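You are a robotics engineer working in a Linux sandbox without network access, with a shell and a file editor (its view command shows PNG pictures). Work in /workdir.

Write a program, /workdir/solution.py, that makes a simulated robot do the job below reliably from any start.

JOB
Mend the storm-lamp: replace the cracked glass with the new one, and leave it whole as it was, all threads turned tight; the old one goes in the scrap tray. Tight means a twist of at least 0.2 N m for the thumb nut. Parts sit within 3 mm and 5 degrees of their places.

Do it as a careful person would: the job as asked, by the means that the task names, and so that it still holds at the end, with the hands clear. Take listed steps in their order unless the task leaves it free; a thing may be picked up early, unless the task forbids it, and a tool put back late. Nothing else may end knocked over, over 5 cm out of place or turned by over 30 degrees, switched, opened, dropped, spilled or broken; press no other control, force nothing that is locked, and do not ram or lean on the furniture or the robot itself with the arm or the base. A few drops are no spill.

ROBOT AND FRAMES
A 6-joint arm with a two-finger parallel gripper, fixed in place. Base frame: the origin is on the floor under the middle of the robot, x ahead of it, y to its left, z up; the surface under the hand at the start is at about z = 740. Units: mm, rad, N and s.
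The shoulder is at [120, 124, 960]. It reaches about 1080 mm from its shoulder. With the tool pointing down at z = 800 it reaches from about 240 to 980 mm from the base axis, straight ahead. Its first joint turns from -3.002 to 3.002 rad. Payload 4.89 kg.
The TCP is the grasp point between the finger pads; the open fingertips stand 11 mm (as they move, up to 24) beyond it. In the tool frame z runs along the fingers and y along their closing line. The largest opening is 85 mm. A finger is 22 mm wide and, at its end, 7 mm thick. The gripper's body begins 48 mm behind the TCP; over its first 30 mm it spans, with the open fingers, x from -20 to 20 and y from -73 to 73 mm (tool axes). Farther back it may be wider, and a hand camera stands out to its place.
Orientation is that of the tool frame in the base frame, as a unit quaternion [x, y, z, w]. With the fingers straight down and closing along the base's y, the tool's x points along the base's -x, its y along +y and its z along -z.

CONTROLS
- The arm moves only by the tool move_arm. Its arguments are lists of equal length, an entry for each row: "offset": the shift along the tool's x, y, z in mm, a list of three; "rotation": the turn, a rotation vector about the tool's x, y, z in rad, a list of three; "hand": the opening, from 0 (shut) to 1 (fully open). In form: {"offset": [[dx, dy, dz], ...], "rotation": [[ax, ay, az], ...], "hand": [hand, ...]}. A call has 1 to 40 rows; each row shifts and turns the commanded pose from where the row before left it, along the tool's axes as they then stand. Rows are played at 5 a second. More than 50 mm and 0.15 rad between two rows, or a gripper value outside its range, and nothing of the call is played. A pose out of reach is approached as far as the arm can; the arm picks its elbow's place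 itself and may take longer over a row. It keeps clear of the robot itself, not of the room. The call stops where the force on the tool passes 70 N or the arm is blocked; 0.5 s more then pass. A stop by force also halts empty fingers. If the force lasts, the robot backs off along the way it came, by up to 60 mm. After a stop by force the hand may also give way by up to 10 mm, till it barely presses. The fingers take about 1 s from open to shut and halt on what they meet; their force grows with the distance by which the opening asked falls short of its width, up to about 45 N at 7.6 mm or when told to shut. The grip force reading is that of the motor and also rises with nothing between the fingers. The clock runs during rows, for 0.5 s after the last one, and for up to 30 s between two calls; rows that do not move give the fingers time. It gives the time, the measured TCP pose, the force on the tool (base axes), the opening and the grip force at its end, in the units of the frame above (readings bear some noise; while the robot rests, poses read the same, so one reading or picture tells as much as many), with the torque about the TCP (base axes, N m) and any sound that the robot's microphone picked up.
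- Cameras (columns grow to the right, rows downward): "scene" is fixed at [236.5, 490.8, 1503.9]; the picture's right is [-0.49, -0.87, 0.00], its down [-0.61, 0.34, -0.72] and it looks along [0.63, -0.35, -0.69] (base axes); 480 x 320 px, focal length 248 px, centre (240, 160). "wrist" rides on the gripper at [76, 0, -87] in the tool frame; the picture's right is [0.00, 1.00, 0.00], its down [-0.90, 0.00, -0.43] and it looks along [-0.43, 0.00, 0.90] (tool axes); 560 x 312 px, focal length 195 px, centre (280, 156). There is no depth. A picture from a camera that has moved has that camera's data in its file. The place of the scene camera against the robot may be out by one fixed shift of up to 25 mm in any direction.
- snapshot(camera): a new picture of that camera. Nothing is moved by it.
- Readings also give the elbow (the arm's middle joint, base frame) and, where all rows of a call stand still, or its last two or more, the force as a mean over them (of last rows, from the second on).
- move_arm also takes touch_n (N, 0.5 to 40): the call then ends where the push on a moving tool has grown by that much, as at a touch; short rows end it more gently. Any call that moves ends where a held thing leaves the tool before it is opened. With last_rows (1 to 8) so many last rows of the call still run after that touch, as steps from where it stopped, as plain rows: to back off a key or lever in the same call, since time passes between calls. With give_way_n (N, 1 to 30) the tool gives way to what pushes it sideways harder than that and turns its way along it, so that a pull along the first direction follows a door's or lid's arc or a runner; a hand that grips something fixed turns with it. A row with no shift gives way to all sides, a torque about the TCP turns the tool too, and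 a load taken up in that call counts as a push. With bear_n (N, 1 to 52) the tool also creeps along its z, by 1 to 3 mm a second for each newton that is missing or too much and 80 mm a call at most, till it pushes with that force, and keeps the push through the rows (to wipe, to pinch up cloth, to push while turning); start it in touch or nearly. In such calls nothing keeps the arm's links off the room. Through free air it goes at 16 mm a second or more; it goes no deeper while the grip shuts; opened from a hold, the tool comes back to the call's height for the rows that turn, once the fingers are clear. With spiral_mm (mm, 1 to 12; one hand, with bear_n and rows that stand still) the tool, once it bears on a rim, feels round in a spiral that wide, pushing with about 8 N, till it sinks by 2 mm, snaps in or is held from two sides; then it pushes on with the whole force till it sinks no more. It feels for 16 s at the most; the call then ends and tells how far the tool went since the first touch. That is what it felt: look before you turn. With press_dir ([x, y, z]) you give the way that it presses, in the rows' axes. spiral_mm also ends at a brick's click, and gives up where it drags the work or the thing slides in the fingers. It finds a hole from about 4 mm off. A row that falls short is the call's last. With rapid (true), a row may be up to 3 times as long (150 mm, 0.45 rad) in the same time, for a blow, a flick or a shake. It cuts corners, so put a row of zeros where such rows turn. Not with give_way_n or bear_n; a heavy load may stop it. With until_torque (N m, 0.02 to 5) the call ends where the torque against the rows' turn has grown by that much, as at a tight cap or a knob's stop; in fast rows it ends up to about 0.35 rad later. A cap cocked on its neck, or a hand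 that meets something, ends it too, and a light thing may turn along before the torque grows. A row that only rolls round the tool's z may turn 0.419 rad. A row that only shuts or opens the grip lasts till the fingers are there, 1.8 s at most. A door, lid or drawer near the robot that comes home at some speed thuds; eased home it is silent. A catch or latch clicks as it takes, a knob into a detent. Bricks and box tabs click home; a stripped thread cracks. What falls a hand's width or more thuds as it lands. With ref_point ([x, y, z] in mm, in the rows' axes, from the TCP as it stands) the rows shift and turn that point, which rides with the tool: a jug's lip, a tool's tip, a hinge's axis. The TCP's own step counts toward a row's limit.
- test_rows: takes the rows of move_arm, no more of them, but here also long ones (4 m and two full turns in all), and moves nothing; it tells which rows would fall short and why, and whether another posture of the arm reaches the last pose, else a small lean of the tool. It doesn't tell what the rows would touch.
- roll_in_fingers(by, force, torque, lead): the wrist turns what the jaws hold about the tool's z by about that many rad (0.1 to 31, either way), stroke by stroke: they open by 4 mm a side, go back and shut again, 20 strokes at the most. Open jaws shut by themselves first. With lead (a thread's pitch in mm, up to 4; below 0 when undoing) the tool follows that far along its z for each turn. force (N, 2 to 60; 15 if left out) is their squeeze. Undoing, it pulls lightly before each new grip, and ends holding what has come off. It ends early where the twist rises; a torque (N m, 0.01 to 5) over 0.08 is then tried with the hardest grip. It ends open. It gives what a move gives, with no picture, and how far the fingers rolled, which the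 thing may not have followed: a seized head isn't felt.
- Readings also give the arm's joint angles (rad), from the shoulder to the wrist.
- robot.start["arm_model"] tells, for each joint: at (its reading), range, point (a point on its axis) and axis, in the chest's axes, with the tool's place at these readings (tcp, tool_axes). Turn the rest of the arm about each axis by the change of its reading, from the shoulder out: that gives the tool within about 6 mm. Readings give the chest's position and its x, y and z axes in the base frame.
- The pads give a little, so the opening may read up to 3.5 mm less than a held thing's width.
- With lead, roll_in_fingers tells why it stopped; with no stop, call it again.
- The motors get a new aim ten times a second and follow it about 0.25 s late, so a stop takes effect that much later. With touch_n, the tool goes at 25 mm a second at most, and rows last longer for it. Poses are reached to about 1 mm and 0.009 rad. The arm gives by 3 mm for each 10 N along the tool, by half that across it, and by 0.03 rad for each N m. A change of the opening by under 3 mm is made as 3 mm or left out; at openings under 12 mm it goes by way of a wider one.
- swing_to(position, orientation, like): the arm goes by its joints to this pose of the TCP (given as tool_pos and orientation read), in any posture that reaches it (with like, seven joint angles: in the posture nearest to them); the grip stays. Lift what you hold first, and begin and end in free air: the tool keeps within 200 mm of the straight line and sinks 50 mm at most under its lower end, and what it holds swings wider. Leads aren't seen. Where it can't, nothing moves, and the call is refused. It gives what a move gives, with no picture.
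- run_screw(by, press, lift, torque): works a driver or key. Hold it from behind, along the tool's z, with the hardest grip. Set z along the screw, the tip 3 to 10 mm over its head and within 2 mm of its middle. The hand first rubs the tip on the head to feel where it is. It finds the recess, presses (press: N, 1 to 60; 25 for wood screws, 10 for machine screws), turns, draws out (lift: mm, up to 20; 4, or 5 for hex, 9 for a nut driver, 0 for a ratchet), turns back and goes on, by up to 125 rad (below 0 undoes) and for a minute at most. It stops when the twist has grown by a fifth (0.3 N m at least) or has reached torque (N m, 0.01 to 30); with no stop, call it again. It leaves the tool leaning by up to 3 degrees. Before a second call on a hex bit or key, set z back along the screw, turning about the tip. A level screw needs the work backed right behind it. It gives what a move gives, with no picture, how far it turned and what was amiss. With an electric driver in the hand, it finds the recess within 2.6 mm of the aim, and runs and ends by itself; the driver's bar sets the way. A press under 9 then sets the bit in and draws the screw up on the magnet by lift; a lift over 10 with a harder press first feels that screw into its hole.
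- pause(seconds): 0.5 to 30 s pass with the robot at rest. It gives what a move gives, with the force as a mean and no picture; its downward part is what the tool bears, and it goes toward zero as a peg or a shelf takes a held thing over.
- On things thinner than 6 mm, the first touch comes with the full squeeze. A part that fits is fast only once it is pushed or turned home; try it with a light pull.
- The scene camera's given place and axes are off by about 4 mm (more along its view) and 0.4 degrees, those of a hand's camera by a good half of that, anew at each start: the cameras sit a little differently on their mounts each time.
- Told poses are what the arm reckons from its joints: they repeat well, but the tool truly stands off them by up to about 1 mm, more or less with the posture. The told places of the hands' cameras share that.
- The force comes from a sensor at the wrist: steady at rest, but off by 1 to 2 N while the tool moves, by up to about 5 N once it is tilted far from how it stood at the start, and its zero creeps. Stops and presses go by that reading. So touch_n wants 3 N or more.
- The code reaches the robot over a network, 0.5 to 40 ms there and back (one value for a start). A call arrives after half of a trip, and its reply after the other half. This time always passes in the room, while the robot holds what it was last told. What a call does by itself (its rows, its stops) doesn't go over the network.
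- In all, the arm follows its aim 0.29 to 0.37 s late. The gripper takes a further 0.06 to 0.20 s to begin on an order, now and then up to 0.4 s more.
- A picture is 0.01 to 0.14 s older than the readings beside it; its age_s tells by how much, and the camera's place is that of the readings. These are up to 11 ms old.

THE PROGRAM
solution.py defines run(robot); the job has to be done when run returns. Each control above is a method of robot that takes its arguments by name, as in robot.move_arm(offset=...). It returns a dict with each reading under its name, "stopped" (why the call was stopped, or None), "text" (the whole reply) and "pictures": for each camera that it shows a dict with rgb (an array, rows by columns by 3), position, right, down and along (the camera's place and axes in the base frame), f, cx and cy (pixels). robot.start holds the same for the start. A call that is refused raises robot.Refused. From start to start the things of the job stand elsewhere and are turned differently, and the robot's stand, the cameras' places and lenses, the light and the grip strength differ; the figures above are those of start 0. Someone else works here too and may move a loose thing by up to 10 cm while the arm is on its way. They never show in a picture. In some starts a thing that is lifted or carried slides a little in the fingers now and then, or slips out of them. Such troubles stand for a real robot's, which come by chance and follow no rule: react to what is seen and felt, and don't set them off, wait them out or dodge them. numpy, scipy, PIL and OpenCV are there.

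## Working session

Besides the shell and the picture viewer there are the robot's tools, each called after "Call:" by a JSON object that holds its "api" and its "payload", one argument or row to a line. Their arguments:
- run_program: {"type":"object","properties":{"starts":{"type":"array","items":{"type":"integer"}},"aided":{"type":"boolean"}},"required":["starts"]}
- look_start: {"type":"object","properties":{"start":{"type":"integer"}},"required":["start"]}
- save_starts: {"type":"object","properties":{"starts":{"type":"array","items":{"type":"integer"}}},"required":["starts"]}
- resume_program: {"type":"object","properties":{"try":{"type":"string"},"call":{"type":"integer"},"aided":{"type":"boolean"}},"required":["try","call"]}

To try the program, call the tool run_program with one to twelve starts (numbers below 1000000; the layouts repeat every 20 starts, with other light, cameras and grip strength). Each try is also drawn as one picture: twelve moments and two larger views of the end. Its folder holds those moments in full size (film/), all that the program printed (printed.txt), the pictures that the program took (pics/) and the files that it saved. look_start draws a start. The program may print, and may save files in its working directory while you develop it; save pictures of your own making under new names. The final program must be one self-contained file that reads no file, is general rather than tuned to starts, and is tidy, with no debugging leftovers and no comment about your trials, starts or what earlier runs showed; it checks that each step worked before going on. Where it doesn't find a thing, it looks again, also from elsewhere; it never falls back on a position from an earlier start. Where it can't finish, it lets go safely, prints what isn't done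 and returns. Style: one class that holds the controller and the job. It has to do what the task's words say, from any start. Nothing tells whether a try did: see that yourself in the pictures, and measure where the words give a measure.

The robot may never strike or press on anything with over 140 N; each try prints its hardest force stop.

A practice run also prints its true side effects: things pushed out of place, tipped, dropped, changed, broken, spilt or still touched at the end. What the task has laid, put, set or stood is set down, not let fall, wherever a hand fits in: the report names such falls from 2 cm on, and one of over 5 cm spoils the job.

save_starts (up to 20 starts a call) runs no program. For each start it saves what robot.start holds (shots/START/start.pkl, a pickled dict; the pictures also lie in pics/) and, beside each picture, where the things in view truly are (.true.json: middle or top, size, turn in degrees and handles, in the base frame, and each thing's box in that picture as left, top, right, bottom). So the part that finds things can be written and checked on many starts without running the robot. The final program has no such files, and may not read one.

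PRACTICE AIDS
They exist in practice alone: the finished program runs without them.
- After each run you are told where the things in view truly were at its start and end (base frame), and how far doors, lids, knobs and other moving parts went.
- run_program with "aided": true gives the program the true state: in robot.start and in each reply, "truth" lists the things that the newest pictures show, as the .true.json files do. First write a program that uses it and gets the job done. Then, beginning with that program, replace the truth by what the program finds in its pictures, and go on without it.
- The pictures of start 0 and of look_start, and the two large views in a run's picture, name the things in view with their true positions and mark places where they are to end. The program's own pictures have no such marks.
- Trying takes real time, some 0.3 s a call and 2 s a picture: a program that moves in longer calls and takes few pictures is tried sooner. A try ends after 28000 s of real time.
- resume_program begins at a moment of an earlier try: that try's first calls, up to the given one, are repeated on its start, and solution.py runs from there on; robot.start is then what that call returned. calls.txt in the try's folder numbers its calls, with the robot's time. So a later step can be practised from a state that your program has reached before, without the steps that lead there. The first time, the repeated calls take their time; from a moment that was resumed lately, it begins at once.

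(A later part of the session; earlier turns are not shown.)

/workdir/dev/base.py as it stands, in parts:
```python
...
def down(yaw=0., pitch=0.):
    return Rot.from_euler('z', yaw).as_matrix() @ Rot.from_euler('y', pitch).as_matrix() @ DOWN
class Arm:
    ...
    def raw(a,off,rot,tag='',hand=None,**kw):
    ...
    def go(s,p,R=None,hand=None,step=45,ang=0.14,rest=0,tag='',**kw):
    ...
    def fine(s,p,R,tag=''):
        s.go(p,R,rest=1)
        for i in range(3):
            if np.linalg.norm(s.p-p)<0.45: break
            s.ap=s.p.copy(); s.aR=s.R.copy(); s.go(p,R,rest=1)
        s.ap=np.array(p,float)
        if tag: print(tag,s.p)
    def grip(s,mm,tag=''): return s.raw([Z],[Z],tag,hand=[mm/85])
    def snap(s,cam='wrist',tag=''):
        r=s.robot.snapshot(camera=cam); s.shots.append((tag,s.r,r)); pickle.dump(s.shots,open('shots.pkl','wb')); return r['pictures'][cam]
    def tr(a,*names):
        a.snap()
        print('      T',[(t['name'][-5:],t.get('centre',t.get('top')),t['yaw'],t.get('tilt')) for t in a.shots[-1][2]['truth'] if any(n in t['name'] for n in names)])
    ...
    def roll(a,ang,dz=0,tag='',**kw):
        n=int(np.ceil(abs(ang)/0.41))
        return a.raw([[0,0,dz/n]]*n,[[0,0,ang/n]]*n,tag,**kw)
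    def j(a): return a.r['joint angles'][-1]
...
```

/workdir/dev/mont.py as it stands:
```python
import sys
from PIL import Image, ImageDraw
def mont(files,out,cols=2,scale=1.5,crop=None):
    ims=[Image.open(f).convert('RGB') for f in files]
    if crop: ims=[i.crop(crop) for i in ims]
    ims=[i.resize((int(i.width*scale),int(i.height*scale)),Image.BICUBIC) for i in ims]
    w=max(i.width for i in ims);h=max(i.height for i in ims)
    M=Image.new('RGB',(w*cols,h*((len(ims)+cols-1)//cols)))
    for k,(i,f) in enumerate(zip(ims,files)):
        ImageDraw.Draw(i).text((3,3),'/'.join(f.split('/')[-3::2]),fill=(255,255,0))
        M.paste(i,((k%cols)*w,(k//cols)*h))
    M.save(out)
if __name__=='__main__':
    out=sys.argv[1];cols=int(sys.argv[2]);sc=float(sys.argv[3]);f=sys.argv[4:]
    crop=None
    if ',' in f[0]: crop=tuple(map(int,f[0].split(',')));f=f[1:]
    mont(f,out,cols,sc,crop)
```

View /workdir/pics/a.png

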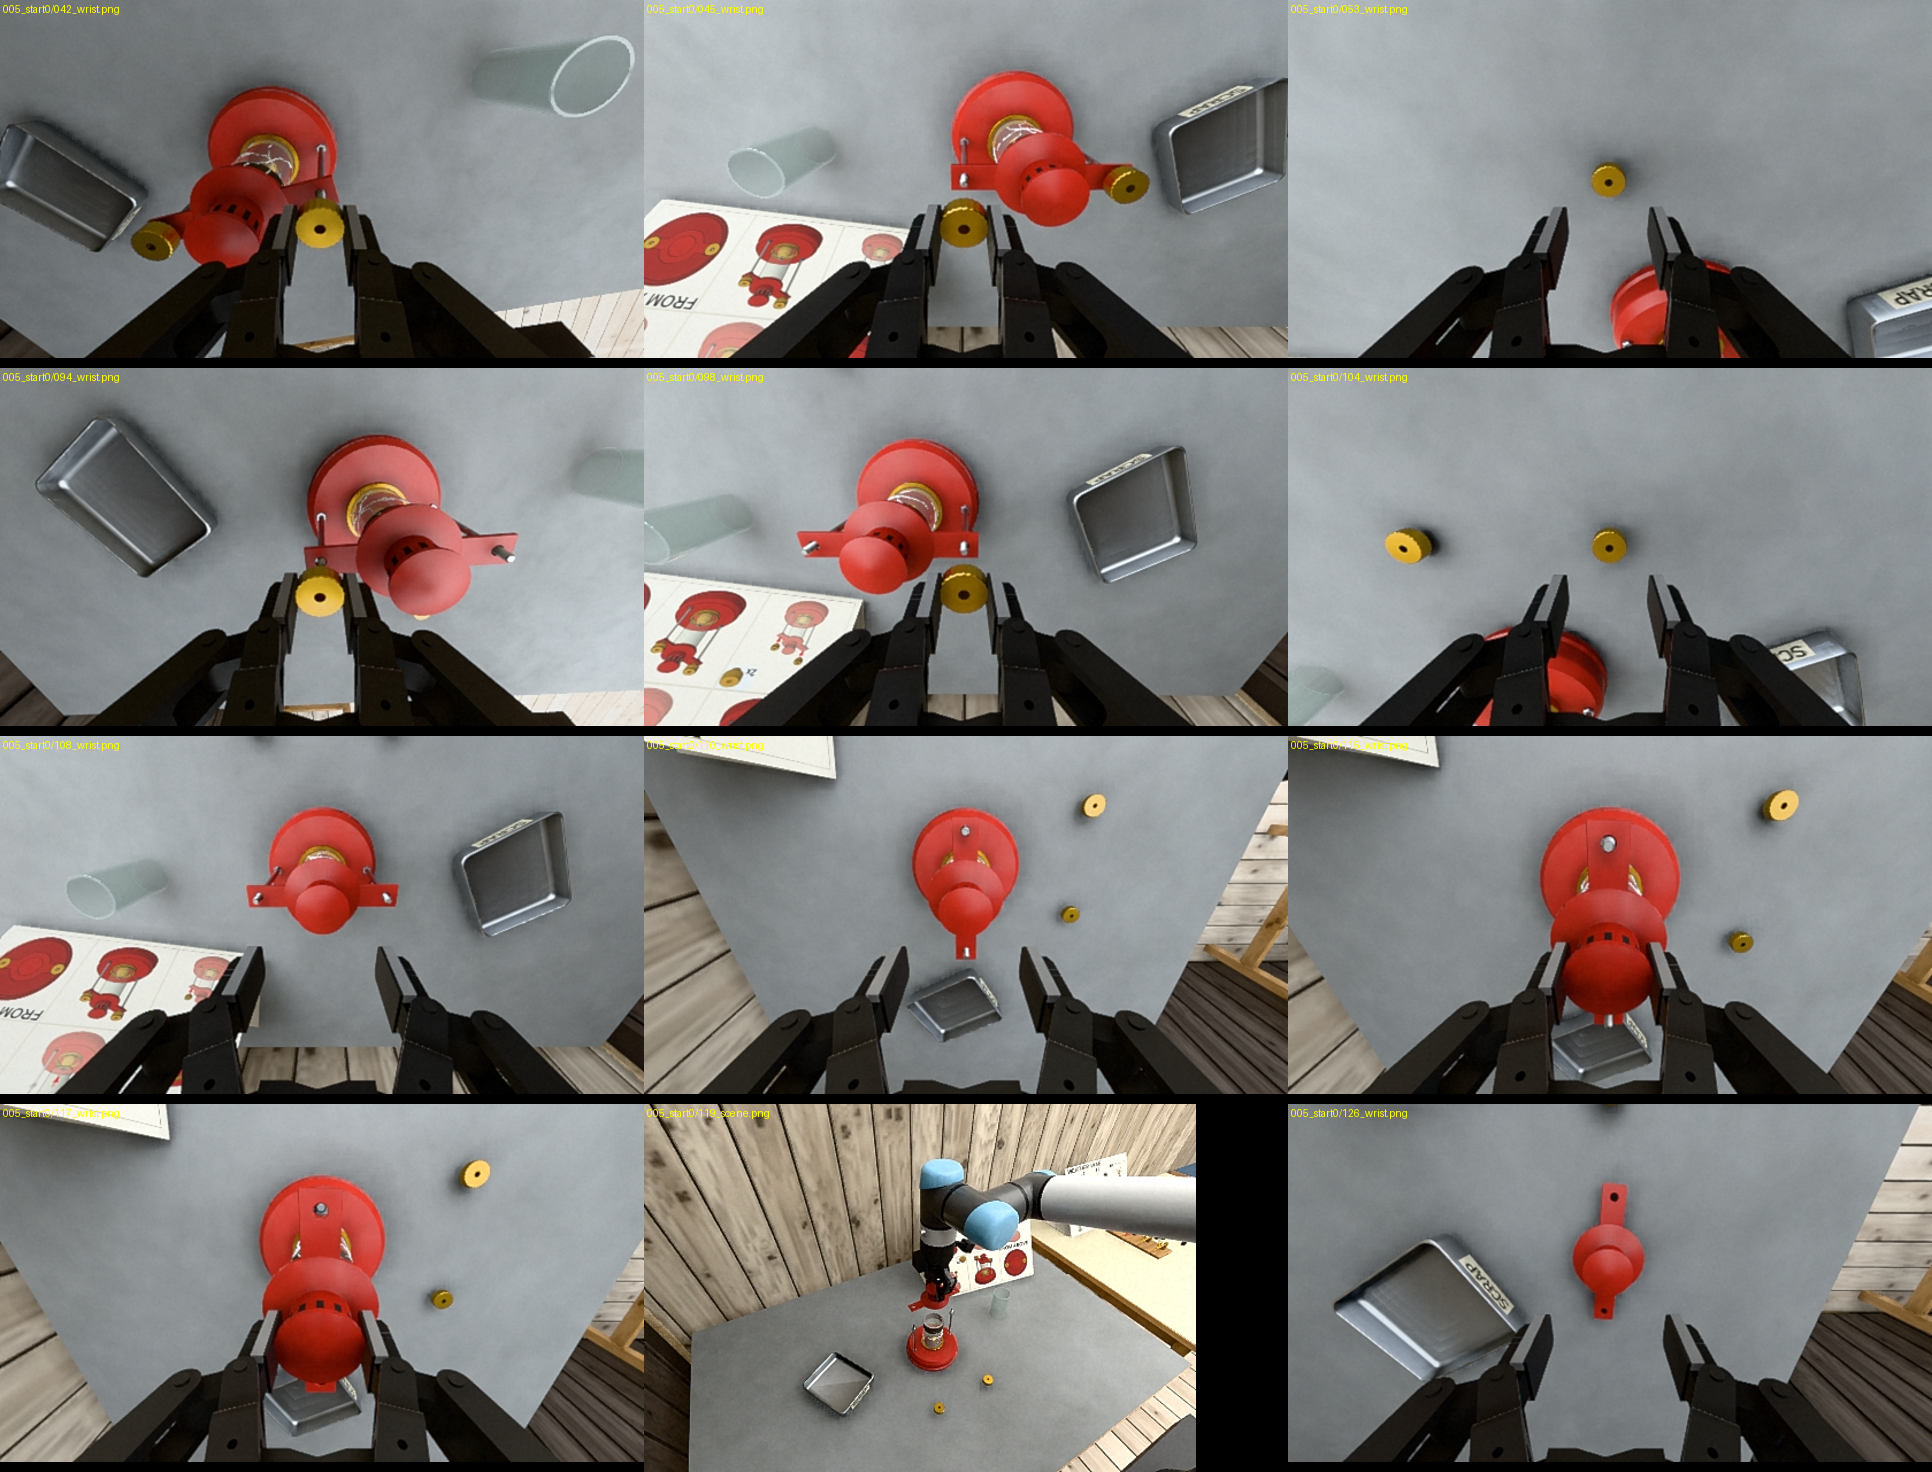

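View /workdir/pics/b.png

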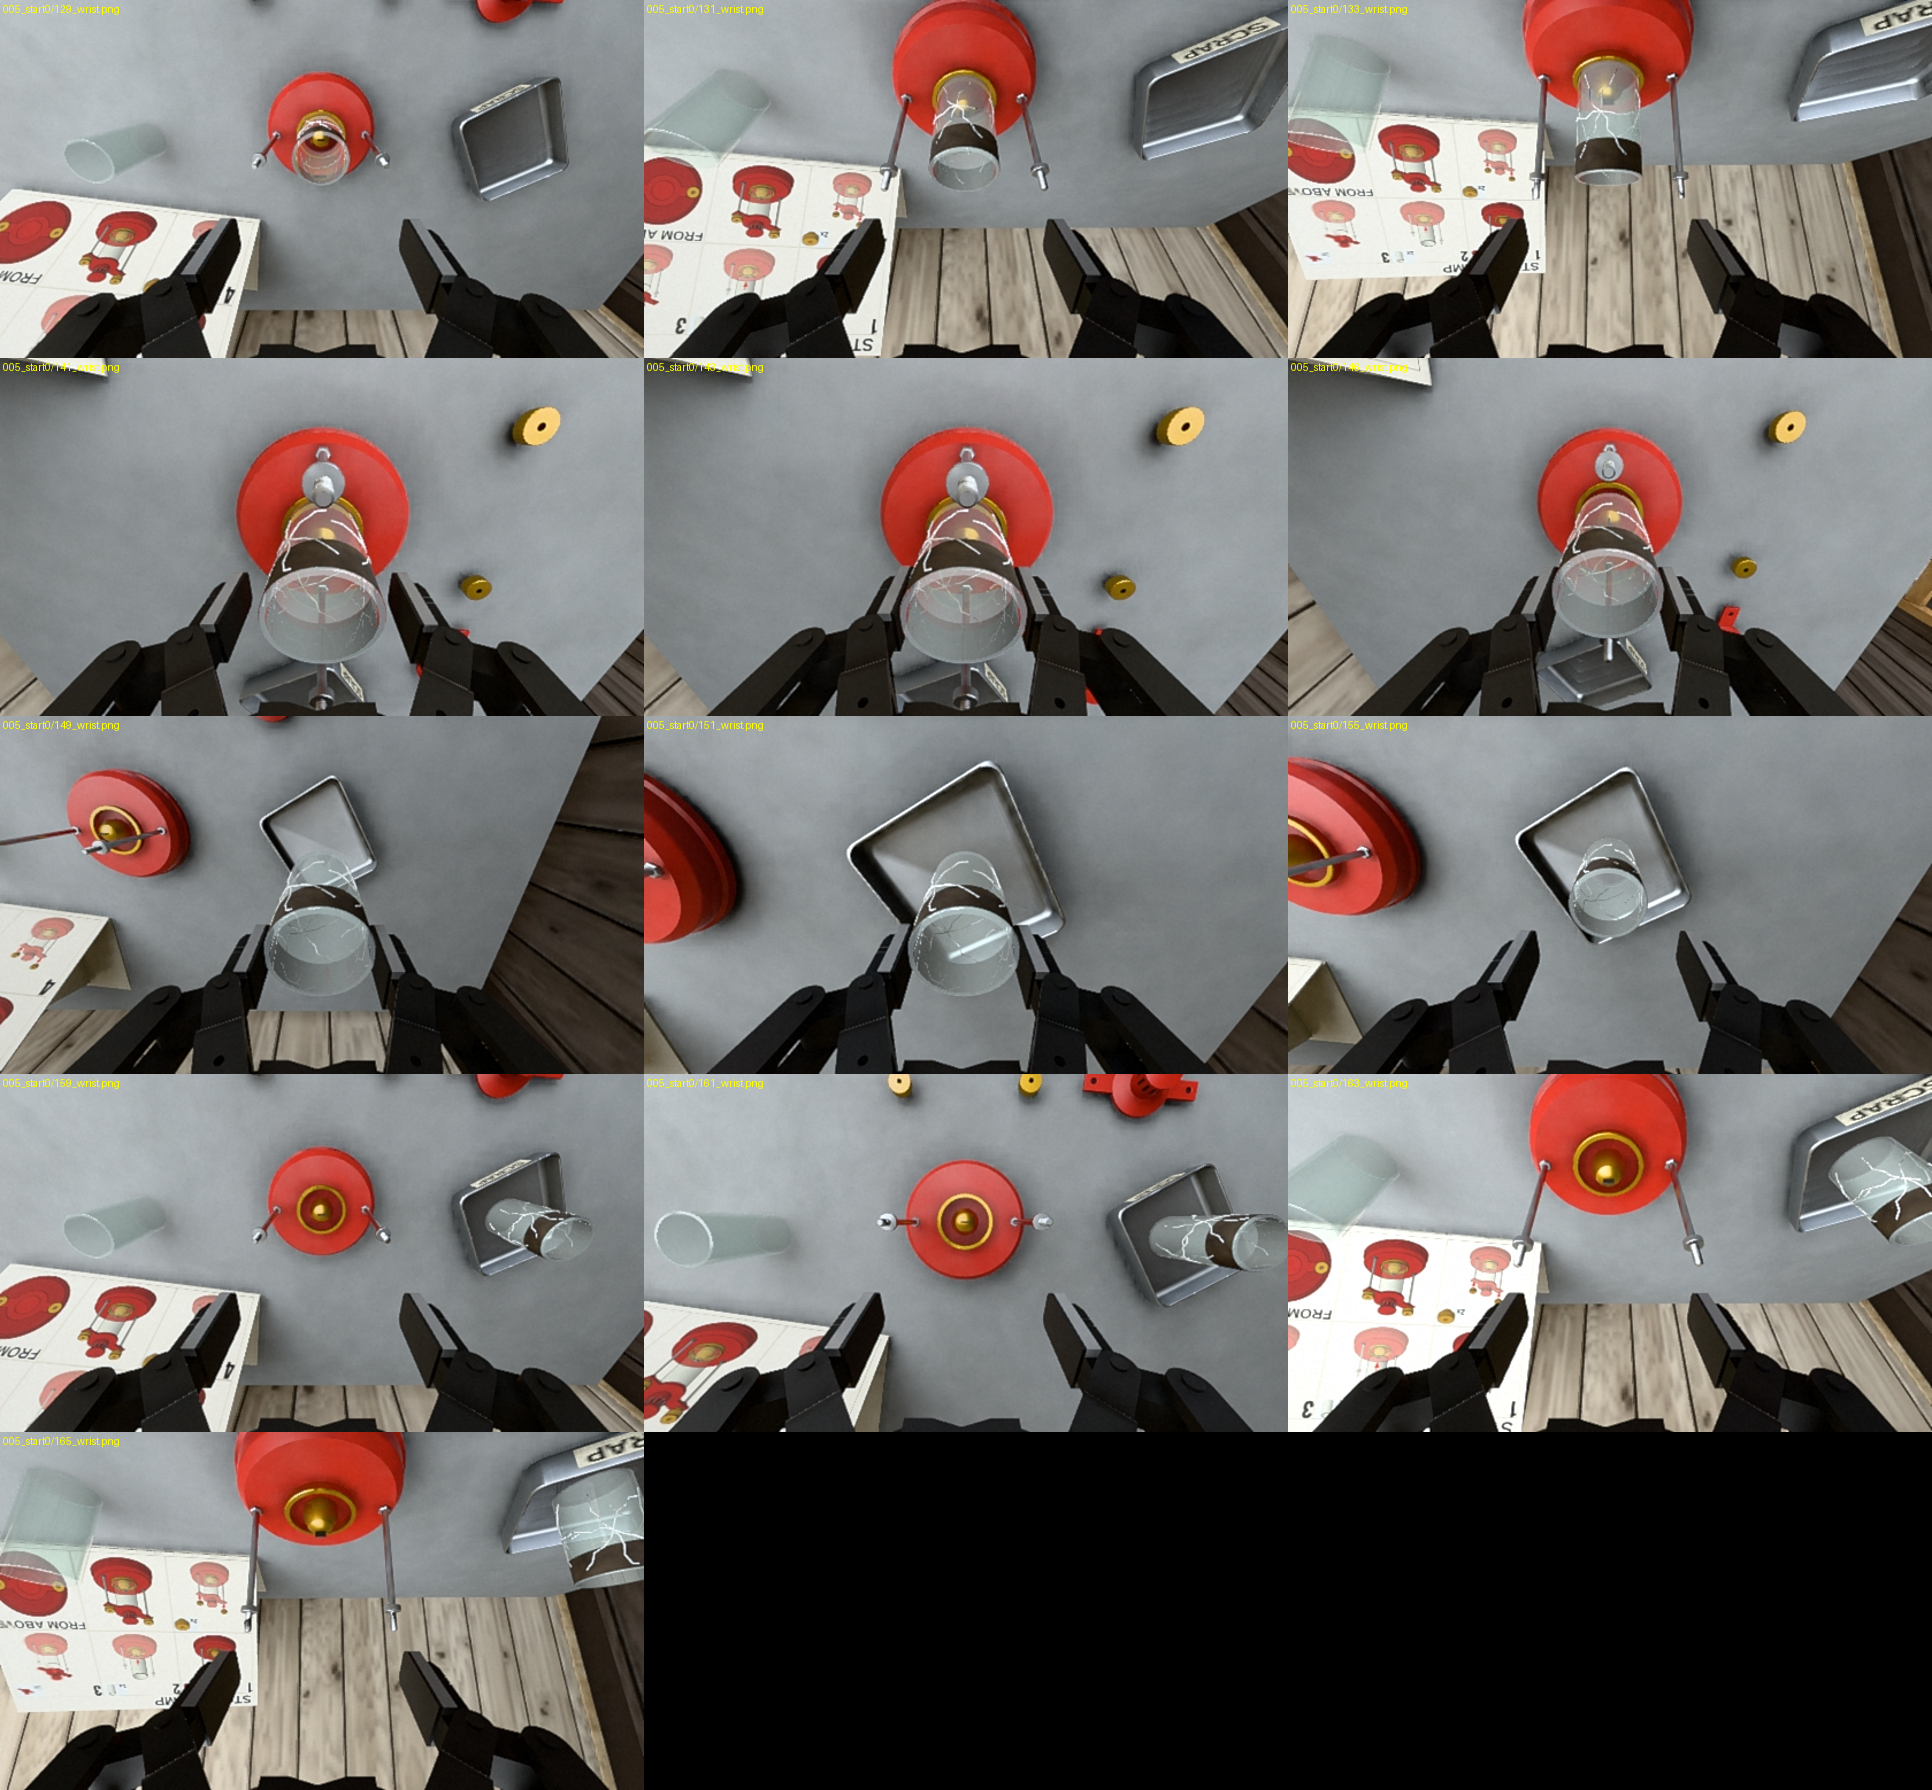

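```bash
cd /workdir; cat dev/base.py > solution.py; cat >> solution.py <<'EOF'
def V(xy,z): return np.array([xy[0],xy[1],z],float)
def run(robot):
    a=Arm(robot)
    L=np.array([650,210.]); G=(668,-60)
    a.go(V(G,950),down(),hand=1,rest=1); a.snap()
    a.go(V(G,880),down(),rest=1); a.snap()
    a.fine(V(G,826),down()); a.snap(); a.grip(0,'glass'); a.snap()
    a.go(V(G,860),step=10); a.tr('new'); a.go(V(G,1010)); a.go(V(L,1010),down(np.pi/2)); a.fine(V(L,895),down(np.pi/2)); a.tr('new')
    a.go(V(L,855),step=2,touch_n=4,tag='set'); a.grip(72); a.go(V(L,960),rest=1); a.tr('new')
    H=(481,430)
    a.go(V(L,1000)); a.go(V(H,1000),hand=62/85); a.go(V(H,850),down(np.radians(85)),rest=1); a.snap()
    a.fine(V(H,783.6),down(np.radians(85))); a.snap(); a.grip(0,'hood'); a.snap()
    a.go(V(H,1000)); a.go(V(L,1000),down(np.pi/2)); a.fine(V(L,945),down(np.pi/2)); a.tr('hood')
    a.go(V(L,912),step=1.5,touch_n=4,tag='set'); a.tr('hood'); a.grip(62); a.go(V(L,1000),rest=1); a.tr('hood')
    for N,P in (((650,150),(481,130)),((650,270),(480,290))):
        a.go(V(P,1000),down(),hand=45/85); a.go(V(P,800)); a.snap(); a.fine(V(P,768),down()); a.grip(0,'nut'); a.snap()
        a.go(V(P,950)); a.go(V(N,950)); a.fine(V(N,930),down()); a.tr('nut')
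        a.roll(-2.85-a.j())
        a.go(V(N,910),step=1.5,touch_n=4,tag='set'); a.tr('nut')
        for k in range(9):
            r=a.roll(5.7,5.7/6.283,tag='turn',until_torque=0.12)
            if k in(0,1) or r['stopped']: a.tr('nut')
            if r['stopped']: break
            a.grip(40); a.roll(-5.7); a.grip(0)
        for k in range(12):
            r=a.raw([Z]*3,[[0,0,.04],Z,Z],'tight')
            if abs(r['wrist_torque'][2])>0.33: break
        a.raw([Z]*3,[Z]*3,'hold')
        a.grip(40,'open'); a.go(V(N,1000)); a.roll(np.arctan2(-a.aR[1,0],-a.aR[0,0])); a.tr('nut','hood','base')
EOF
```

```text
(no output)
```

Call:
{"api": "resume_program", "payload": {
  "try": "005_start0",
  "call": 137,
  "aided": true
}}

```text
start 0: the program ran to its end; ended at 456 s after 147 calls; force stops 0; side effects: none; picture: runs/006_start0/film.png
truly, at the start (base frame, mm): new glass middle [668.0, -60.0, 790.0], turned -167.0 degrees; storm-lamp hood middle [650.0, 210.0, 899.0], turned -90.0 degrees; thumb nut middle [650.0, 270.0, 893.0], turned -90.0 degrees; thumb nut middle [650.0, 150.0, 893.0], turned -90.0 degrees; cracked glass middle [650.0, 210.0, 830.0], turned -90.0 degrees; scrap tray top [671.0, 494.0, 744.0], turned -60.0 degrees; leaflet middle [880.0, -124.0, 873.0], turned -99.0 degrees; storm-lamp base middle [650.0, 210.0, 818.0], turned -90.0 degrees
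truly, at the end (base frame, mm): new glass middle [650.0, 210.0, 830.0], turned -77.0 degrees; storm-lamp hood middle [650.0, 210.0, 899.0], turned -90.0 degrees; thumb nut middle [489.0, 372.0, 749.0], turned -134.0 degrees; thumb nut middle [650.0, 150.0, 893.0], turned 5.0 degrees; cracked glass middle [670.0, 494.0, 794.0], turned -180.0 degrees; scrap tray top [671.0, 494.0, 744.0], turned -60.0 degrees; storm-lamp base middle [650.0, 210.0, 818.0], turned -90.0 degrees; scrap tray middle [671.0, 494.0, 755.0], turned -60.0 degrees
768.1] j 0.339 F [0.28, -0.19, 0.74] T [0.02, 0.04, 0.01] o 0.0 26.8  
      T [('b nut', [489.0, 372.0, 749.0], -134.0, 0), ('b nut', [650.0, 150.0, 893.0], 5.0, 0)]
set 421.3 [650.1, 270.2, 919.6] j -2.848 F [0.2, -0.1, 0.8] T [0.01, 0.01, 0.01] o 0.0 27.0 stopped in row 11: the force on the tool changed by as much as was asked; the commanded po 
      T [('b nut', [489.0, 372.0, 749.0], -134.0, 0), ('b nut', [650.0, 150.0, 893.0], 5.0, 0)]
turn 424.9 [650.5, 270.0, 919.6] j 2.857 F [0.5, -0.5, 5.4] T [0.01, 0.04, 0.01] o 0.0 34.5  
      T [('b nut', [489.0, 372.0, 749.0], -134.0, 0), ('b nut', [650.0, 150.0, 893.0], 5.0, 0)]
turn 433.4 [650.5, 270.1, 919.6] j -1.913 F [-0.1, -0.2, 1.2] T [0.04, -0.06, 0.0] o 0.0 36.2 stopped in row 3: the held thing left the tool; the commanded pose is now the measured one 
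      T [('b nut', [489.0, 372.0, 749.0], -134.0, 0), ('b nut', [650.0, 150.0, 893.0], 5.0, 0)]
tight 434.7 [650.4, 270.2, 919.6] j -1.876 F [-0.04, 0.01, 0.02] T [-0.02, 0.01, 0.01] o 0.0 36.0  
tight 436.0 [650.4, 270.2, 919.6] j -1.838 F [-0.01, -0.31, 0.45] T [0.05, 0.01, 0.0] o 0.0 35.6  
tight 437.3 [650.3, 270.2, 919.6] j -1.794 F [-0.04, -0.24, 0.04] T [0.03, 0.01, -0.01] o 0.0 35.8  
tight 438.6 [650.3, 270.2, 919.6] j -1.758 F [-0.05, -0.23, 0.2] T [0.07, 0.01, 0.01] o 0.0 35.6  
tight 439.9 [650.3, 270.2, 919.6] j -1.719 F [0.33, -0.56, 0.09] T [0.09, 0.05, 0.0] o 0.0 35.8  
tight 441.1 [650.3, 270.2, 919.6] j -1.674 F [0.07, -0.03, 0.27] T [0.02, 0.01, -0.01] o 0.0 35.9  
tight 442.4 [650.3, 270.2, 919.6] j -1.639 F [-0.17, -0.55, -0.02] T [0.08, -0.01, 0.0] o 0.0 36.2  
tight 443.7 [650.3, 270.2, 919.6] j -1.599 F [-0.18, -0.1, 0.09] T [0.0, -0.02, 0.0] o 0.0 36.1  
tight 445.0 [650.3, 270.2, 919.7] j -1.555 F [0.06, -0.04, 0.24] T [-0.01, 0.02, -0.01] o 0.0 36.1  
tight 446.3 [650.2, 270.2, 919.7] j -1.518 F [-0.12, -0.28, 0.15] T [0.04, -0.02, -0.01] o 0.0 36.2  
tight 447.6 [650.2, 270.2, 919.7] j -1.48 F [-0.31, -0.22, -0.07] T [0.02, -0.02, 0.0] o 0.0 36.1  
tight 448.8 [650.2, 270.2, 919.7] j -1.433 F [0.11, -0.55, -0.12] T [0.12, 0.09, -0.01] o 0.0 36.4  
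hold 450.1 [650.2, 270.2, 919.7] j -1.435 F [0.17, -0.68, -0.05] T [0.1, 0.05, -0.01] o 0.0 36.0  
open 451.8 [650.2, 270.2, 919.7] j -1.435 F [0.02, -0.63, -0.05] T [0.09, 0.04, 0.0] o 40.1 0.0  
      T [(' hood', [650.0, 210.0, 899.0], -90.0, 0), ('b nut', [489.0, 372.0, 749.0], -134.0, 0), ('b nut', [650.0, 150.0, 893.0], 5.0, 0), (' base', [650.0, 210.0, 818.0], -90.0, 0)]
```

```bash
cd /workdir; D=$(ls -d runs/* | tail -1); echo $D; cat $D/printed.txt | cut -c1-220 | head -44; tail -1 $D/calls.txt; ls $D/pics/*.png | wc -l
```

```text
runs/006_start0
glass 251.5 [667.4, -59.8, 825.8] j -0.326 F [0.62, -0.42, 0.08] T [0.05, 0.1, 0.01] o 55.9 43.3  
      T [('glass', [668.0, -60.0, 824.0], -167.0, 0)]
      T [('glass', [650.0, 210.0, 859.0], -77.0, 0)]
set 266.4 [649.5, 210.1, 866.0] j -1.443 F [0.3, 0.0, 0.9] T [0.02, 0.09, 0.02] o 55.9 42.6 stopped in row 18: the force on the tool changed by as much as was asked; the commanded po 
      T [('glass', [650.0, 210.0, 830.0], -77.0, 0)]
hood 281.5 [481.0, 429.7, 783.4] j -0.92 F [0.35, -0.34, 0.52] T [0.06, 0.08, 0.01] o 43.7 43.9  
      T [(' hood', [650.0, 210.0, 927.0], -90.0, 1)]
set 293.5 [650.3, 210.1, 916.4] j -1.445 F [0.4, -0.2, 0.9] T [0.03, 0.12, 0.03] o 43.7 43.9 stopped in row 22: the force on the tool changed by as much as was asked; the commanded po 
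      T [(' hood', [651.0, 210.0, 899.0], -90.0, 1)]
      T [(' hood', [650.0, 210.0, 899.0], -90.0, 0)]
nut 306.8 [481.5, 130.3, 768.5] j -0.01 F [-0.42, 0.1, 0.64] T [0.02, -0.05, 0.01] o 26.9 44.7  
      T [('b nut', [480.0, 290.0, 749.0], -136.0, 0), ('b nut', [650.0, 151.0, 911.0], -129.0, 1)]
set 318.1 [649.7, 149.8, 918.4] j -2.85 F [-0.8, -1.0, 0.3] T [0.08, -0.01, 0.02] o 26.4 44.7 stopped in row 10: the force on the tool changed by as much as was asked; the commanded po 
      T [('b nut', [480.0, 290.0, 749.0], -136.0, 0), ('b nut', [650.0, 150.0, 899.0], 36.0, 0)]
turn 321.6 [649.7, 149.7, 917.4] j 2.85 F [-1.5, -2.2, 1.0] T [-0.13, 0.03, 0.03] o 26.4 44.8  
      T [('b nut', [480.0, 290.0, 749.0], -136.0, 0), ('b nut', [650.0, 150.0, 898.0], 68.0, 0)]
turn 331.4 [649.9, 149.6, 916.6] j 2.859 F [-1.6, -2.8, 3.7] T [-0.12, 0.12, 0.02] o 26.9 44.7  
      T [('b nut', [480.0, 290.0, 749.0], -136.0, 0), ('b nut', [650.0, 150.0, 897.0], 101.0, 0)]
turn 341.4 [650.0, 149.5, 914.5] j 2.857 F [-1.7, -2.8, 0.1] T [-0.01, 0.06, 0.03] o 26.9 44.8  
turn 351.5 [649.9, 149.5, 913.3] j 2.855 F [-2.0, -2.9, 2.2] T [-0.01, 0.07, 0.04] o 26.9 45.2  
turn 361.8 [650.2, 149.8, 912.0] j 2.854 F [-2.2, -3.2, 3.3] T [-0.13, 0.13, 0.03] o 26.9 45.3  
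turn 371.9 [650.1, 149.8, 910.5] j 2.854 F [-2.6, -3.6, 0.6] T [0.07, 0.01, 0.02] o 26.9 44.7  
turn 381.3 [649.8, 150.0, 909.5] j 0.843 F [-0.6, 0.3, 0.3] T [-0.01, -0.08, -0.1] o 25.9 44.4 stopped in row 11: the torque grew by the amount asked; the commanded pose is now the meas 
      T [('b nut', [480.0, 290.0, 749.0], -136.0, 0), ('b nut', [650.0, 150.0, 893.0], 28.0, 0)]
tight 382.6 [649.8, 150.0, 909.5] j 0.867 F [-0.08, -0.11, 0.59] T [-0.07, 0.06, 0.1] o 25.9 45.3  
tight 383.9 [649.8, 150.1, 909.5] j 0.909 F [0.2, -0.04, 0.53] T [0.01, 0.1, 0.1] o 25.9 44.8  
tight 385.2 [649.9, 150.1, 909.5] j 0.948 F [0.33, -0.22, 0.74] T [-0.05, -0.01, 0.11] o 25.9 44.4  
tight 386.4 [649.9, 150.1, 909.5] j 0.99 F [0.19, -0.46, 0.84] T [0.01, -0.02, 0.13] o 25.9 44.3  
tight 387.7 [649.9, 150.1, 909.5] j 1.03 F [0.23, -0.51, 0.39] T [-0.01, 0.18, 0.2] o 25.9 44.7  
tight 389.0 [649.9, 150.1, 909.5] j 1.065 F [0.21, -0.65, 0.24] T [0.05, 0.11, 0.2] o 25.9 45.2  
tight 390.3 [649.9, 150.1, 909.5] j 1.105 F [0.07, 0.02, 0.6] T [-0.04, 0.11, 0.25] o 25.9 44.8  
tight 391.6 [649.9, 150.2, 909.5] j 1.143 F [-0.05, -0.15, 0.54] T [0.02, 0.19, 0.22] o 25.9 44.2  
tight 392.9 [649.9, 150.2, 909.5] j 1.182 F [-0.4, -0.32, 0.23] T [0.01, -0.2, 0.27] o 25.9 45.1  
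tight 394.1 [649.9, 150.2, 909.4] j 1.22 F [-0.08, -0.59, 0.62] T [0.04, -0.09, 0.32] o 25.9 45.0  
tight 395.4 [649.8, 150.2, 909.4] j 1.26 F [0.05, -0.29, 0.72] T [-0.01, -0.17, 0.31] o 26.4 45.2  
tight 396.7 [649.7, 150.2, 909.4] j 1.3 F [-0.07, -0.21, 0.66] T [-0.01, -0.16, 0.42] o 26.4 44.7  
hold 398.0 [649.6, 150.2, 909.4] j 1.306 F [-0.53, -0.39, 1.13] T [0.03, -0.06, 0.17] o 26.4 45.0  
open 399.3 [650.6, 149.7, 909.4] j 1.312 F [-0.21, 0.03, 0.22] T [-0.03, 0.03, 0.0] o 40.1 0.0  
      T [(' hood', [650.0, 210.0, 899.0], -90.0, 0), ('b nut', [480.0, 290.0, 749.0], -136.0, 0), ('b nut', [650.0, 150.0, 893.0], 5.0, 0), (' base', [650.0, 210.0, 818.0], -90.0, 0)]
nut 410.0 [480.0, 290.3, 768.1] j 0.339 F [0.28, -0.19, 0.74] T [0.02, 0.04, 0.01] o 0.0 26.8  
      T [('b nut', [489.0, 372.0, 749.0], -134.0, 0), ('b nut', [650.0, 150.0, 893.0], 5.0, 0)]
set 421.3 [650.1, 270.2, 919.6] j -2.848 F [0.2, -0.1, 0.8] T [0.01, 0.01, 0.01] o 0.0 27.0 stopped in row 11: the force on the tool changed by as much as was asked; the commanded po 
      T [('b nut', [489.0, 372.0, 749.0], -134.0, 0), ('b nut', [650.0, 150.0, 893.0], 5.0, 0)]
turn 424.9 [650.5, 270.0, 919.6] j 2.857 F [0.5, -0.5, 5.4] T [0.01, 0.04, 0.01] o 0.0 34.5  
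284 455.5 s snapshot
28
```

```bash
cd /workdir; python3 - <<'EOF'
import pickle
S=pickle.load(open('runs/006_start0/shots.pkl','rb'))
for i,(tag,r,s) in enumerate(S):
    if i>=19: print(i,r['clock'],r['tool_pos'],[t['centre'] for t in s['truth'] if 'nut' in t['name']])
print(S[0][2].keys(), S[0][2]['pictures']['wrist'].keys())
EOF
F=($(ls runs/006_start0/pics/*wrist.png)); echo ${#F[@]}; python3 dev/mont.py pics/a.png 4 1.7 140,60,420,300 ${F[@]:1:16}
```

```text
19 381.3 [649.8, 150.0, 909.5] [[480.0, 290.0, 749.0], [650.0, 150.0, 893.0]]
20 402.0 [650.2, 149.8, 1000.3] [[480.0, 290.0, 749.0], [650.0, 150.0, 893.0]]
21 406.4 [478.7, 286.1, 800.6] [[487.0, 350.0, 749.0], [650.0, 150.0, 893.0]]
22 410.0 [480.0, 290.3, 768.1] [[489.0, 372.0, 749.0], [650.0, 150.0, 893.0]]
23 416.3 [650.2, 270.0, 929.7] [[489.0, 372.0, 749.0], [650.0, 150.0, 893.0]]
24 421.3 [650.1, 270.2, 919.6] [[489.0, 372.0, 749.0], [650.0, 150.0, 893.0]]
25 424.9 [650.5, 270.0, 919.6] [[489.0, 372.0, 749.0], [650.0, 150.0, 893.0]]
26 433.4 [650.5, 270.1, 919.6] [[489.0, 372.0, 749.0], [650.0, 150.0, 893.0]]
27 455.5 [650.9, 268.9, 999.3] [[489.0, 372.0, 749.0], [650.0, 150.0, 893.0]]
dict_keys(['stopped', 'text', 'taken', 'truth', 'pictures']) dict_keys(['position', 'right', 'down', 'along', 'f', 'cx', 'cy', 'age_s', 'rgb'])
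28
```

View /workdir/pics/a.png

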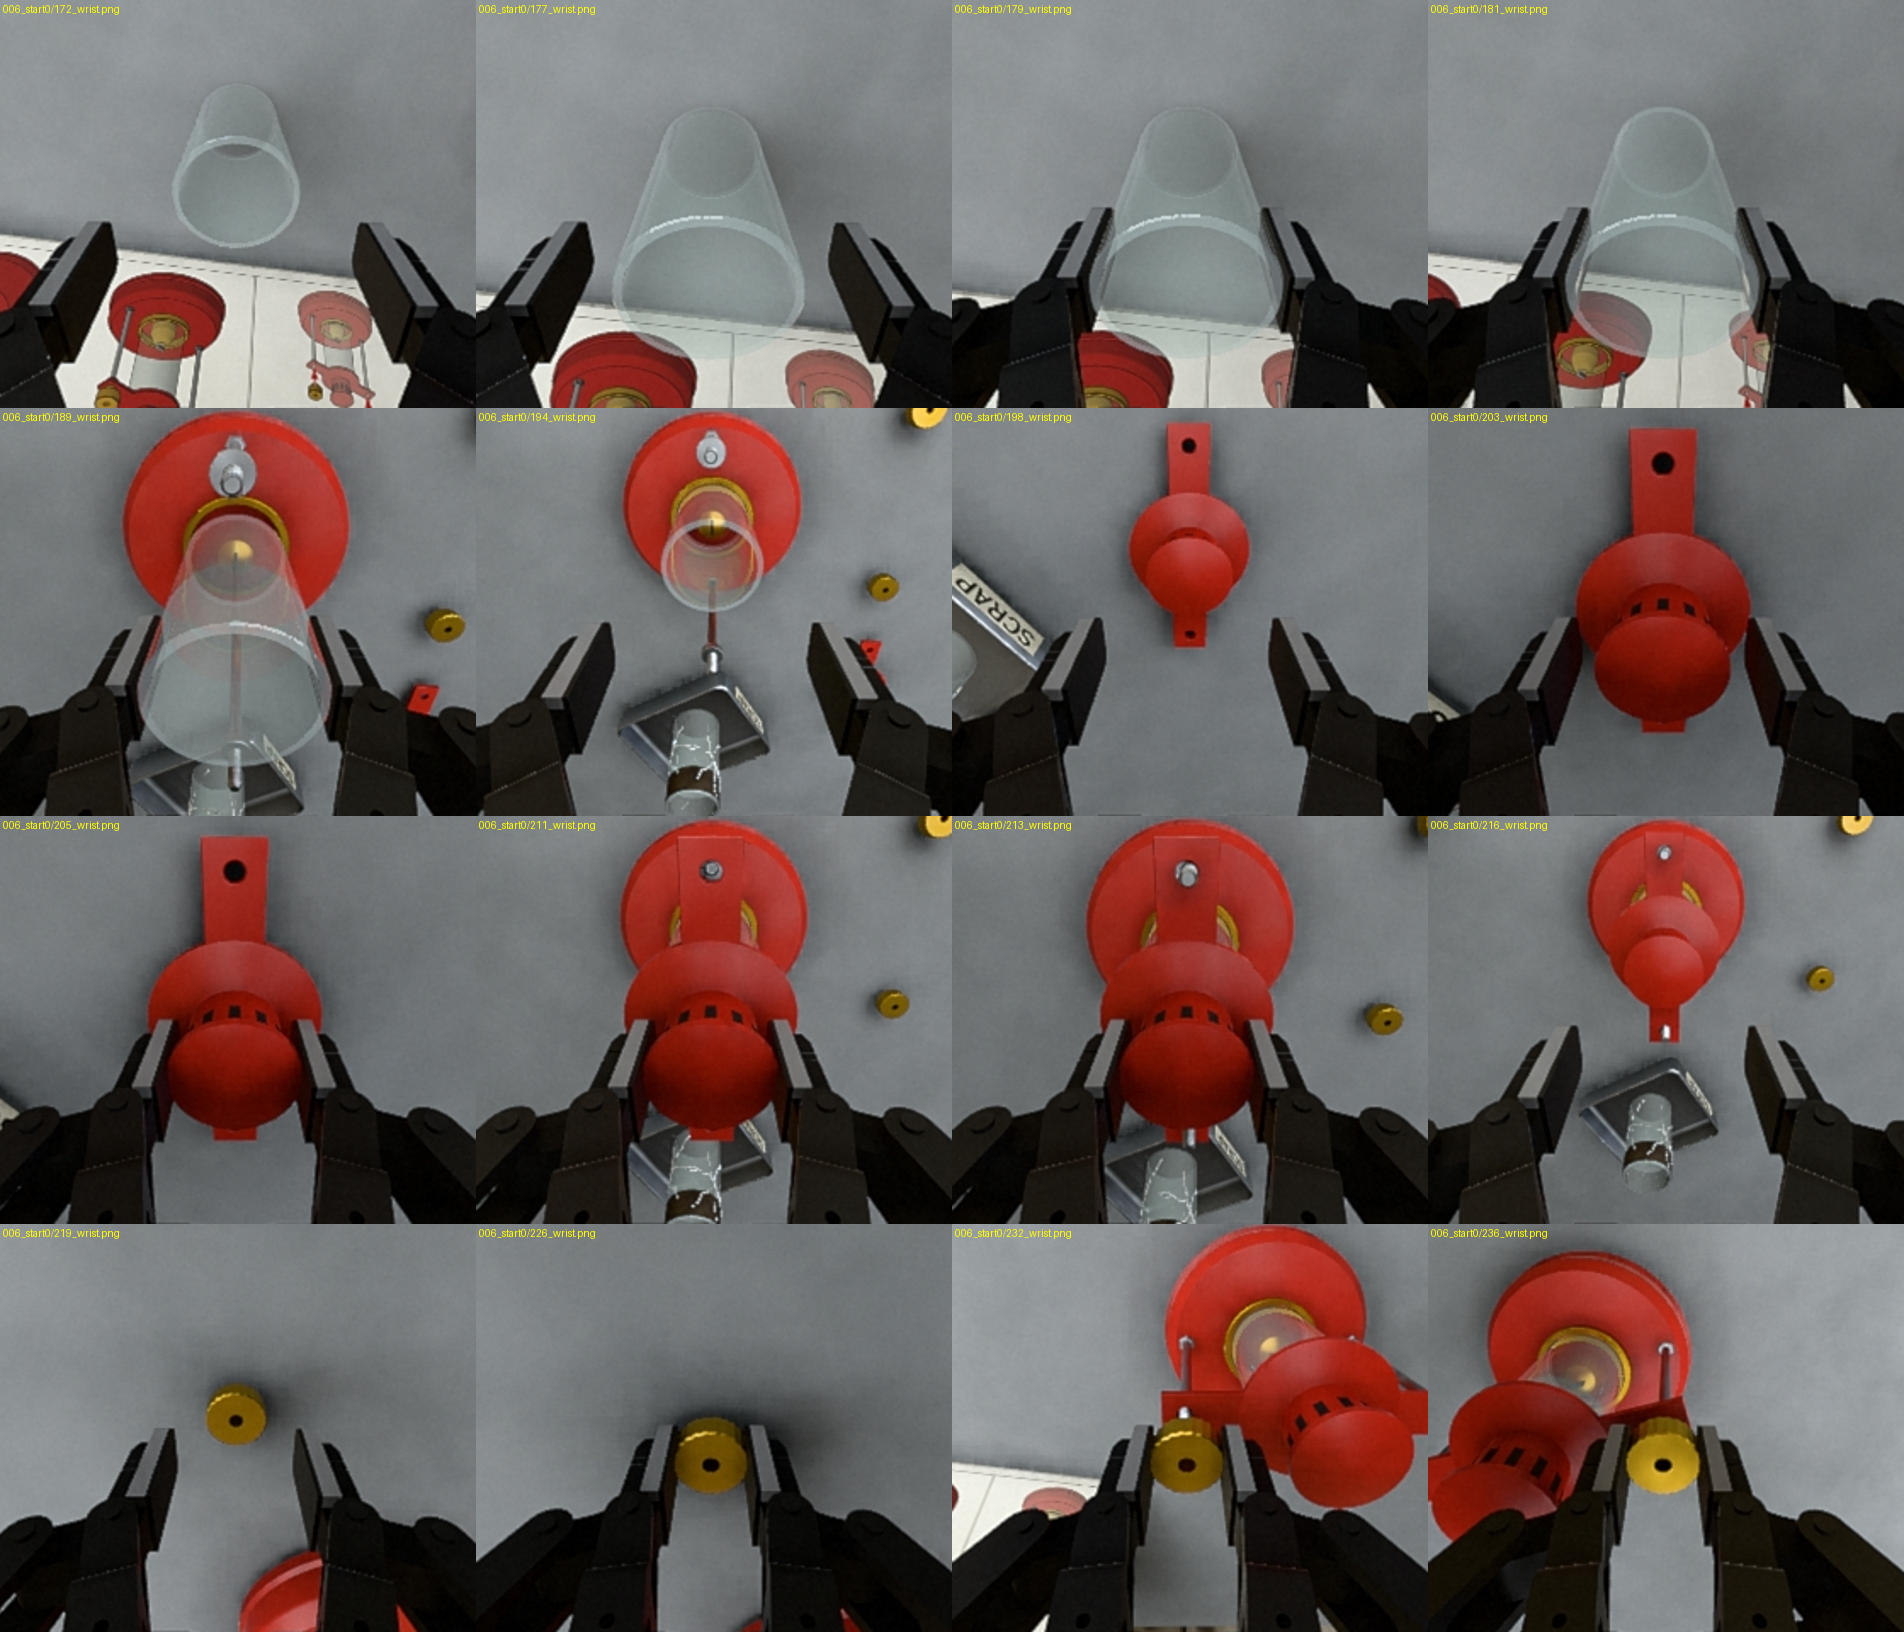

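```bash
cd /workdir; cat dev/base.py > solution.py; cat >> solution.py <<'EOF'
def V(xy,z): return np.array([xy[0],xy[1],z],float)
def T(a,n): return [(t.get('centre',t.get('top')),t['yaw'],t.get('tilt')) for t in a.r['truth'] if n in t['name']]
def run(robot):
    a=Arm(robot)
    L=np.array([650,210.]); G=(668,-60)
    a.go(V(G,950),down(),hand=1,rest=1)
    a.fine(V(G,826),down()); a.grip(0)
    a.go(V(G,1010)); a.go(V(L,1010),down(np.pi/2)); a.fine(V(L,895),down(np.pi/2)); a.snap()
    for d in ((1,0),(2,0),(3,0),(0,-2),(0,0)):
        a.fine(V(L+d,882),down(np.pi/2)); p=a.p; t=T(a,'new')
        r=a.go(V(L+d,860),step=2,touch_n=5); print('glass',d,p,t,'->',a.p,r['ft_force'],T(a,'new'),T(a,'base'))
        if d!=(0,0): a.go(a.p+[0,0,12])
    a.grip(72); a.go(V(L,960),rest=1)
    H=(481,430)
    a.go(V(L,1000)); a.go(V(H,1000),hand=62/85); a.go(V(H,850),down(np.radians(85)),rest=1); a.snap(); H=T(a,'hood')[0][0][:2]
    a.fine(V(H,783.6),down(np.radians(T(a,'hood')[0][1]+180))); a.grip(0)
    a.go(V(H,1000)); a.go(V(L,1000),down(np.pi/2)); a.fine(V(L,945),down(np.pi/2)); a.snap()
    for d in ((1,0),(1.7,0),(2.5,0),(0,1.7),(0,-2.5),(0,0)):
        a.fine(V(L+d,938),down(np.pi/2)); p=a.p; t=T(a,'hood')
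        r=a.go(V(L+d,912),step=2,touch_n=5); print('hood',d,p,t,'->',a.p,r['ft_force'],T(a,'hood'))
        if d!=(0,0): a.go(V(a.p,938))
    a.grip(62); a.go(V(L,1000),rest=1); a.tr('hood','base')
    N,P=np.array((650,150)),(481,130)
    a.go(V(P,1000),down(),hand=45/85); a.go(V(P,800),rest=10); a.snap(); P=min([t[0][:2] for t in T(a,'nut')],key=lambda p:p[1]); a.fine(V(P,768),down()); a.grip(0,'nut')
    a.go(V(P,950)); a.go(V(N,950)); a.fine(V(N,930),down()); a.snap()
    for d in ((1,0),(1.7,0),(2.5,0),(0,1.7),(0,-2.5),(0,0)):
        a.fine(V(N+d,930),down()); p=a.p; t=T(a,'nut')
        r=a.go(V(N+d,910),step=2,touch_n=5); print('nut',d,p,t[-1],'->',a.p,r['ft_force'],T(a,'nut')[-1])
        if d!=(0,0): a.go(V(a.p,930))
    a.grip(40); a.roll(-2.85-a.j()); a.grip(0)
    for k in range(9):
        r=a.roll(5.7,5.7/6.283,until_torque=0.12); print(k,a.p,r['wrist_torque'],T(a,'nut')[-1])
        a.grip(40); a.roll(-2.85-a.j()); a.grip(0)
        if r['stopped']: break
    for k in range(24):
        r=a.raw([Z],[[0,0,.08]]); print('tight',a.j(),r['wrist_torque'][2],T(a,'nut')[-1],T(a,'base'),r['stopped'],[l for l in r['text'].split('\n') if 'sound' in l or 'hear' in l])
    a.grip(40,'open'); a.go(V(N,1000)); a.roll(np.arctan2(-a.aR[1,0],-a.aR[0,0])); a.tr('nut','hood','base')
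EOF
```

```text
(no output)
```

Call:
{"api": "resume_program", "payload": {
  "try": "005_start0",
  "call": 137,
  "aided": true
}}

```text
start 0: the program ran to its end; ended at 483 s after 180 calls; force stops 0; side effects: none; picture: runs/007_start0/film.png
truly, at the start (base frame, mm): new glass middle [668.0, -60.0, 790.0], turned -167.0 degrees; storm-lamp hood middle [650.0, 210.0, 899.0], turned -90.0 degrees; thumb nut middle [650.0, 270.0, 893.0], turned -90.0 degrees; thumb nut middle [650.0, 150.0, 893.0], turned -90.0 degrees; cracked glass middle [650.0, 210.0, 830.0], turned -90.0 degrees; scrap tray top [671.0, 494.0, 744.0], turned -60.0 degrees; leaflet middle [880.0, -124.0, 873.0], turned -99.0 degrees; storm-lamp base middle [650.0, 210.0, 818.0], turned -90.0 degrees
truly, at the end (base frame, mm): new glass middle [648.0, 208.0, 831.0], turned -79.0 degrees; storm-lamp hood middle [643.0, 207.0, 900.0], turned -83.0 degrees; thumb nut middle [480.0, 290.0, 749.0], turned -136.0 degrees; thumb nut middle [651.0, 148.0, 894.0], turned -131.0 degrees; cracked glass middle [670.0, 494.0, 794.0], turned -180.0 degrees; scrap tray top [671.0, 494.0, 744.0], turned -60.0 degrees; storm-lamp base middle [650.0, 208.0, 818.0], turned -90.0 degrees; leaflet middle [880.0, -124.0, 873.0], turned -99.0 degrees; scrap tray middle [671.0, 494.0, 755.0], turned -60.0 degrees
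ight -2.693 0.02 ([651.0, 148.0, 894.0], -30.0, 0) [([650.0, 208.0, 818.0], -90.0, 0)] None []
tight -2.613 0.04 ([651.0, 148.0, 894.0], -35.0, 0) [([650.0, 208.0, 818.0], -90.0, 0)] None []
tight -2.532 0.03 ([651.0, 148.0, 894.0], -39.0, 0) [([650.0, 208.0, 818.0], -90.0, 0)] None []
tight -2.457 0.02 ([651.0, 148.0, 894.0], -43.0, 0) [([650.0, 208.0, 818.0], -90.0, 0)] None []
tight -2.374 0.02 ([651.0, 148.0, 894.0], -48.0, 0) [([650.0, 208.0, 818.0], -90.0, 0)] None []
tight -2.295 0.02 ([651.0, 148.0, 894.0], -53.0, 0) [([650.0, 208.0, 818.0], -90.0, 0)] None []
tight -2.211 0.02 ([651.0, 148.0, 894.0], -58.0, 0) [([650.0, 208.0, 818.0], -90.0, 0)] None []
tight -2.135 0.02 ([651.0, 148.0, 894.0], -62.0, 0) [([650.0, 208.0, 818.0], -90.0, 0)] None []
tight -2.054 0.03 ([651.0, 148.0, 894.0], -67.0, 0) [([650.0, 208.0, 818.0], -90.0, 0)] None []
tight -1.976 0.02 ([651.0, 148.0, 894.0], -71.0, 0) [([650.0, 208.0, 818.0], -90.0, 0)] None []
tight -1.895 0.02 ([651.0, 148.0, 894.0], -76.0, 0) [([650.0, 208.0, 818.0], -90.0, 0)] None []
tight -1.813 0.03 ([651.0, 148.0, 894.0], -81.0, 0) [([650.0, 208.0, 818.0], -90.0, 0)] None []
tight -1.737 0.03 ([651.0, 148.0, 894.0], -85.0, 0) [([650.0, 208.0, 818.0], -90.0, 0)] None []
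tight -1.655 0.01 ([651.0, 148.0, 894.0], -90.0, 0) [([650.0, 208.0, 818.0], -90.0, 0)] None []
tight -1.573 0.05 ([651.0, 148.0, 894.0], -94.0, 0) [([650.0, 208.0, 818.0], -90.0, 0)] None []
tight -1.496 0.02 ([651.0, 148.0, 894.0], -99.0, 0) [([650.0, 208.0, 818.0], -90.0, 0)] None []
tight -1.414 0.02 ([651.0, 148.0, 894.0], -103.0, 0) [([650.0, 208.0, 818.0], -90.0, 0)] None []
tight -1.339 0.03 ([651.0, 148.0, 894.0], -108.0, 0) [([650.0, 208.0, 818.0], -90.0, 0)] None []
tight -1.257 0.02 ([651.0, 148.0, 894.0], -112.0, 0) [([650.0, 208.0, 818.0], -90.0, 0)] None []
tight -1.171 0.02 ([651.0, 148.0, 894.0], -117.0, 0) [([650.0, 208.0, 818.0], -90.0, 0)] None []
tight -1.093 0.02 ([651.0, 148.0, 894.0], -122.0, 0) [([650.0, 208.0, 818.0], -90.0, 0)] None []
tight -1.014 0.01 ([651.0, 148.0, 894.0], -126.0, 0) [([650.0, 208.0, 818.0], -90.0, 0)] None []
tight -0.935 0.03 ([651.0, 148.0, 894.0], -131.0, 0) [([650.0, 208.0, 818.0], -90.0, 0)] None []
open 480.5 [650.3, 149.1, 915.6] j -0.934 F [0.87, -0.21, 0.36] T [-0.04, 0.07, 0.01] o 40.8 0.0  
      T [(' hood', [643.0, 207.0, 900.0], -83.0, 3), ('b nut', [480.0, 290.0, 749.0], -136.0, 0), ('b nut', [651.0, 148.0, 894.0], -131.0, 0), (' base', [650.0, 208.0, 818.0], -90.0, 0)]
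```

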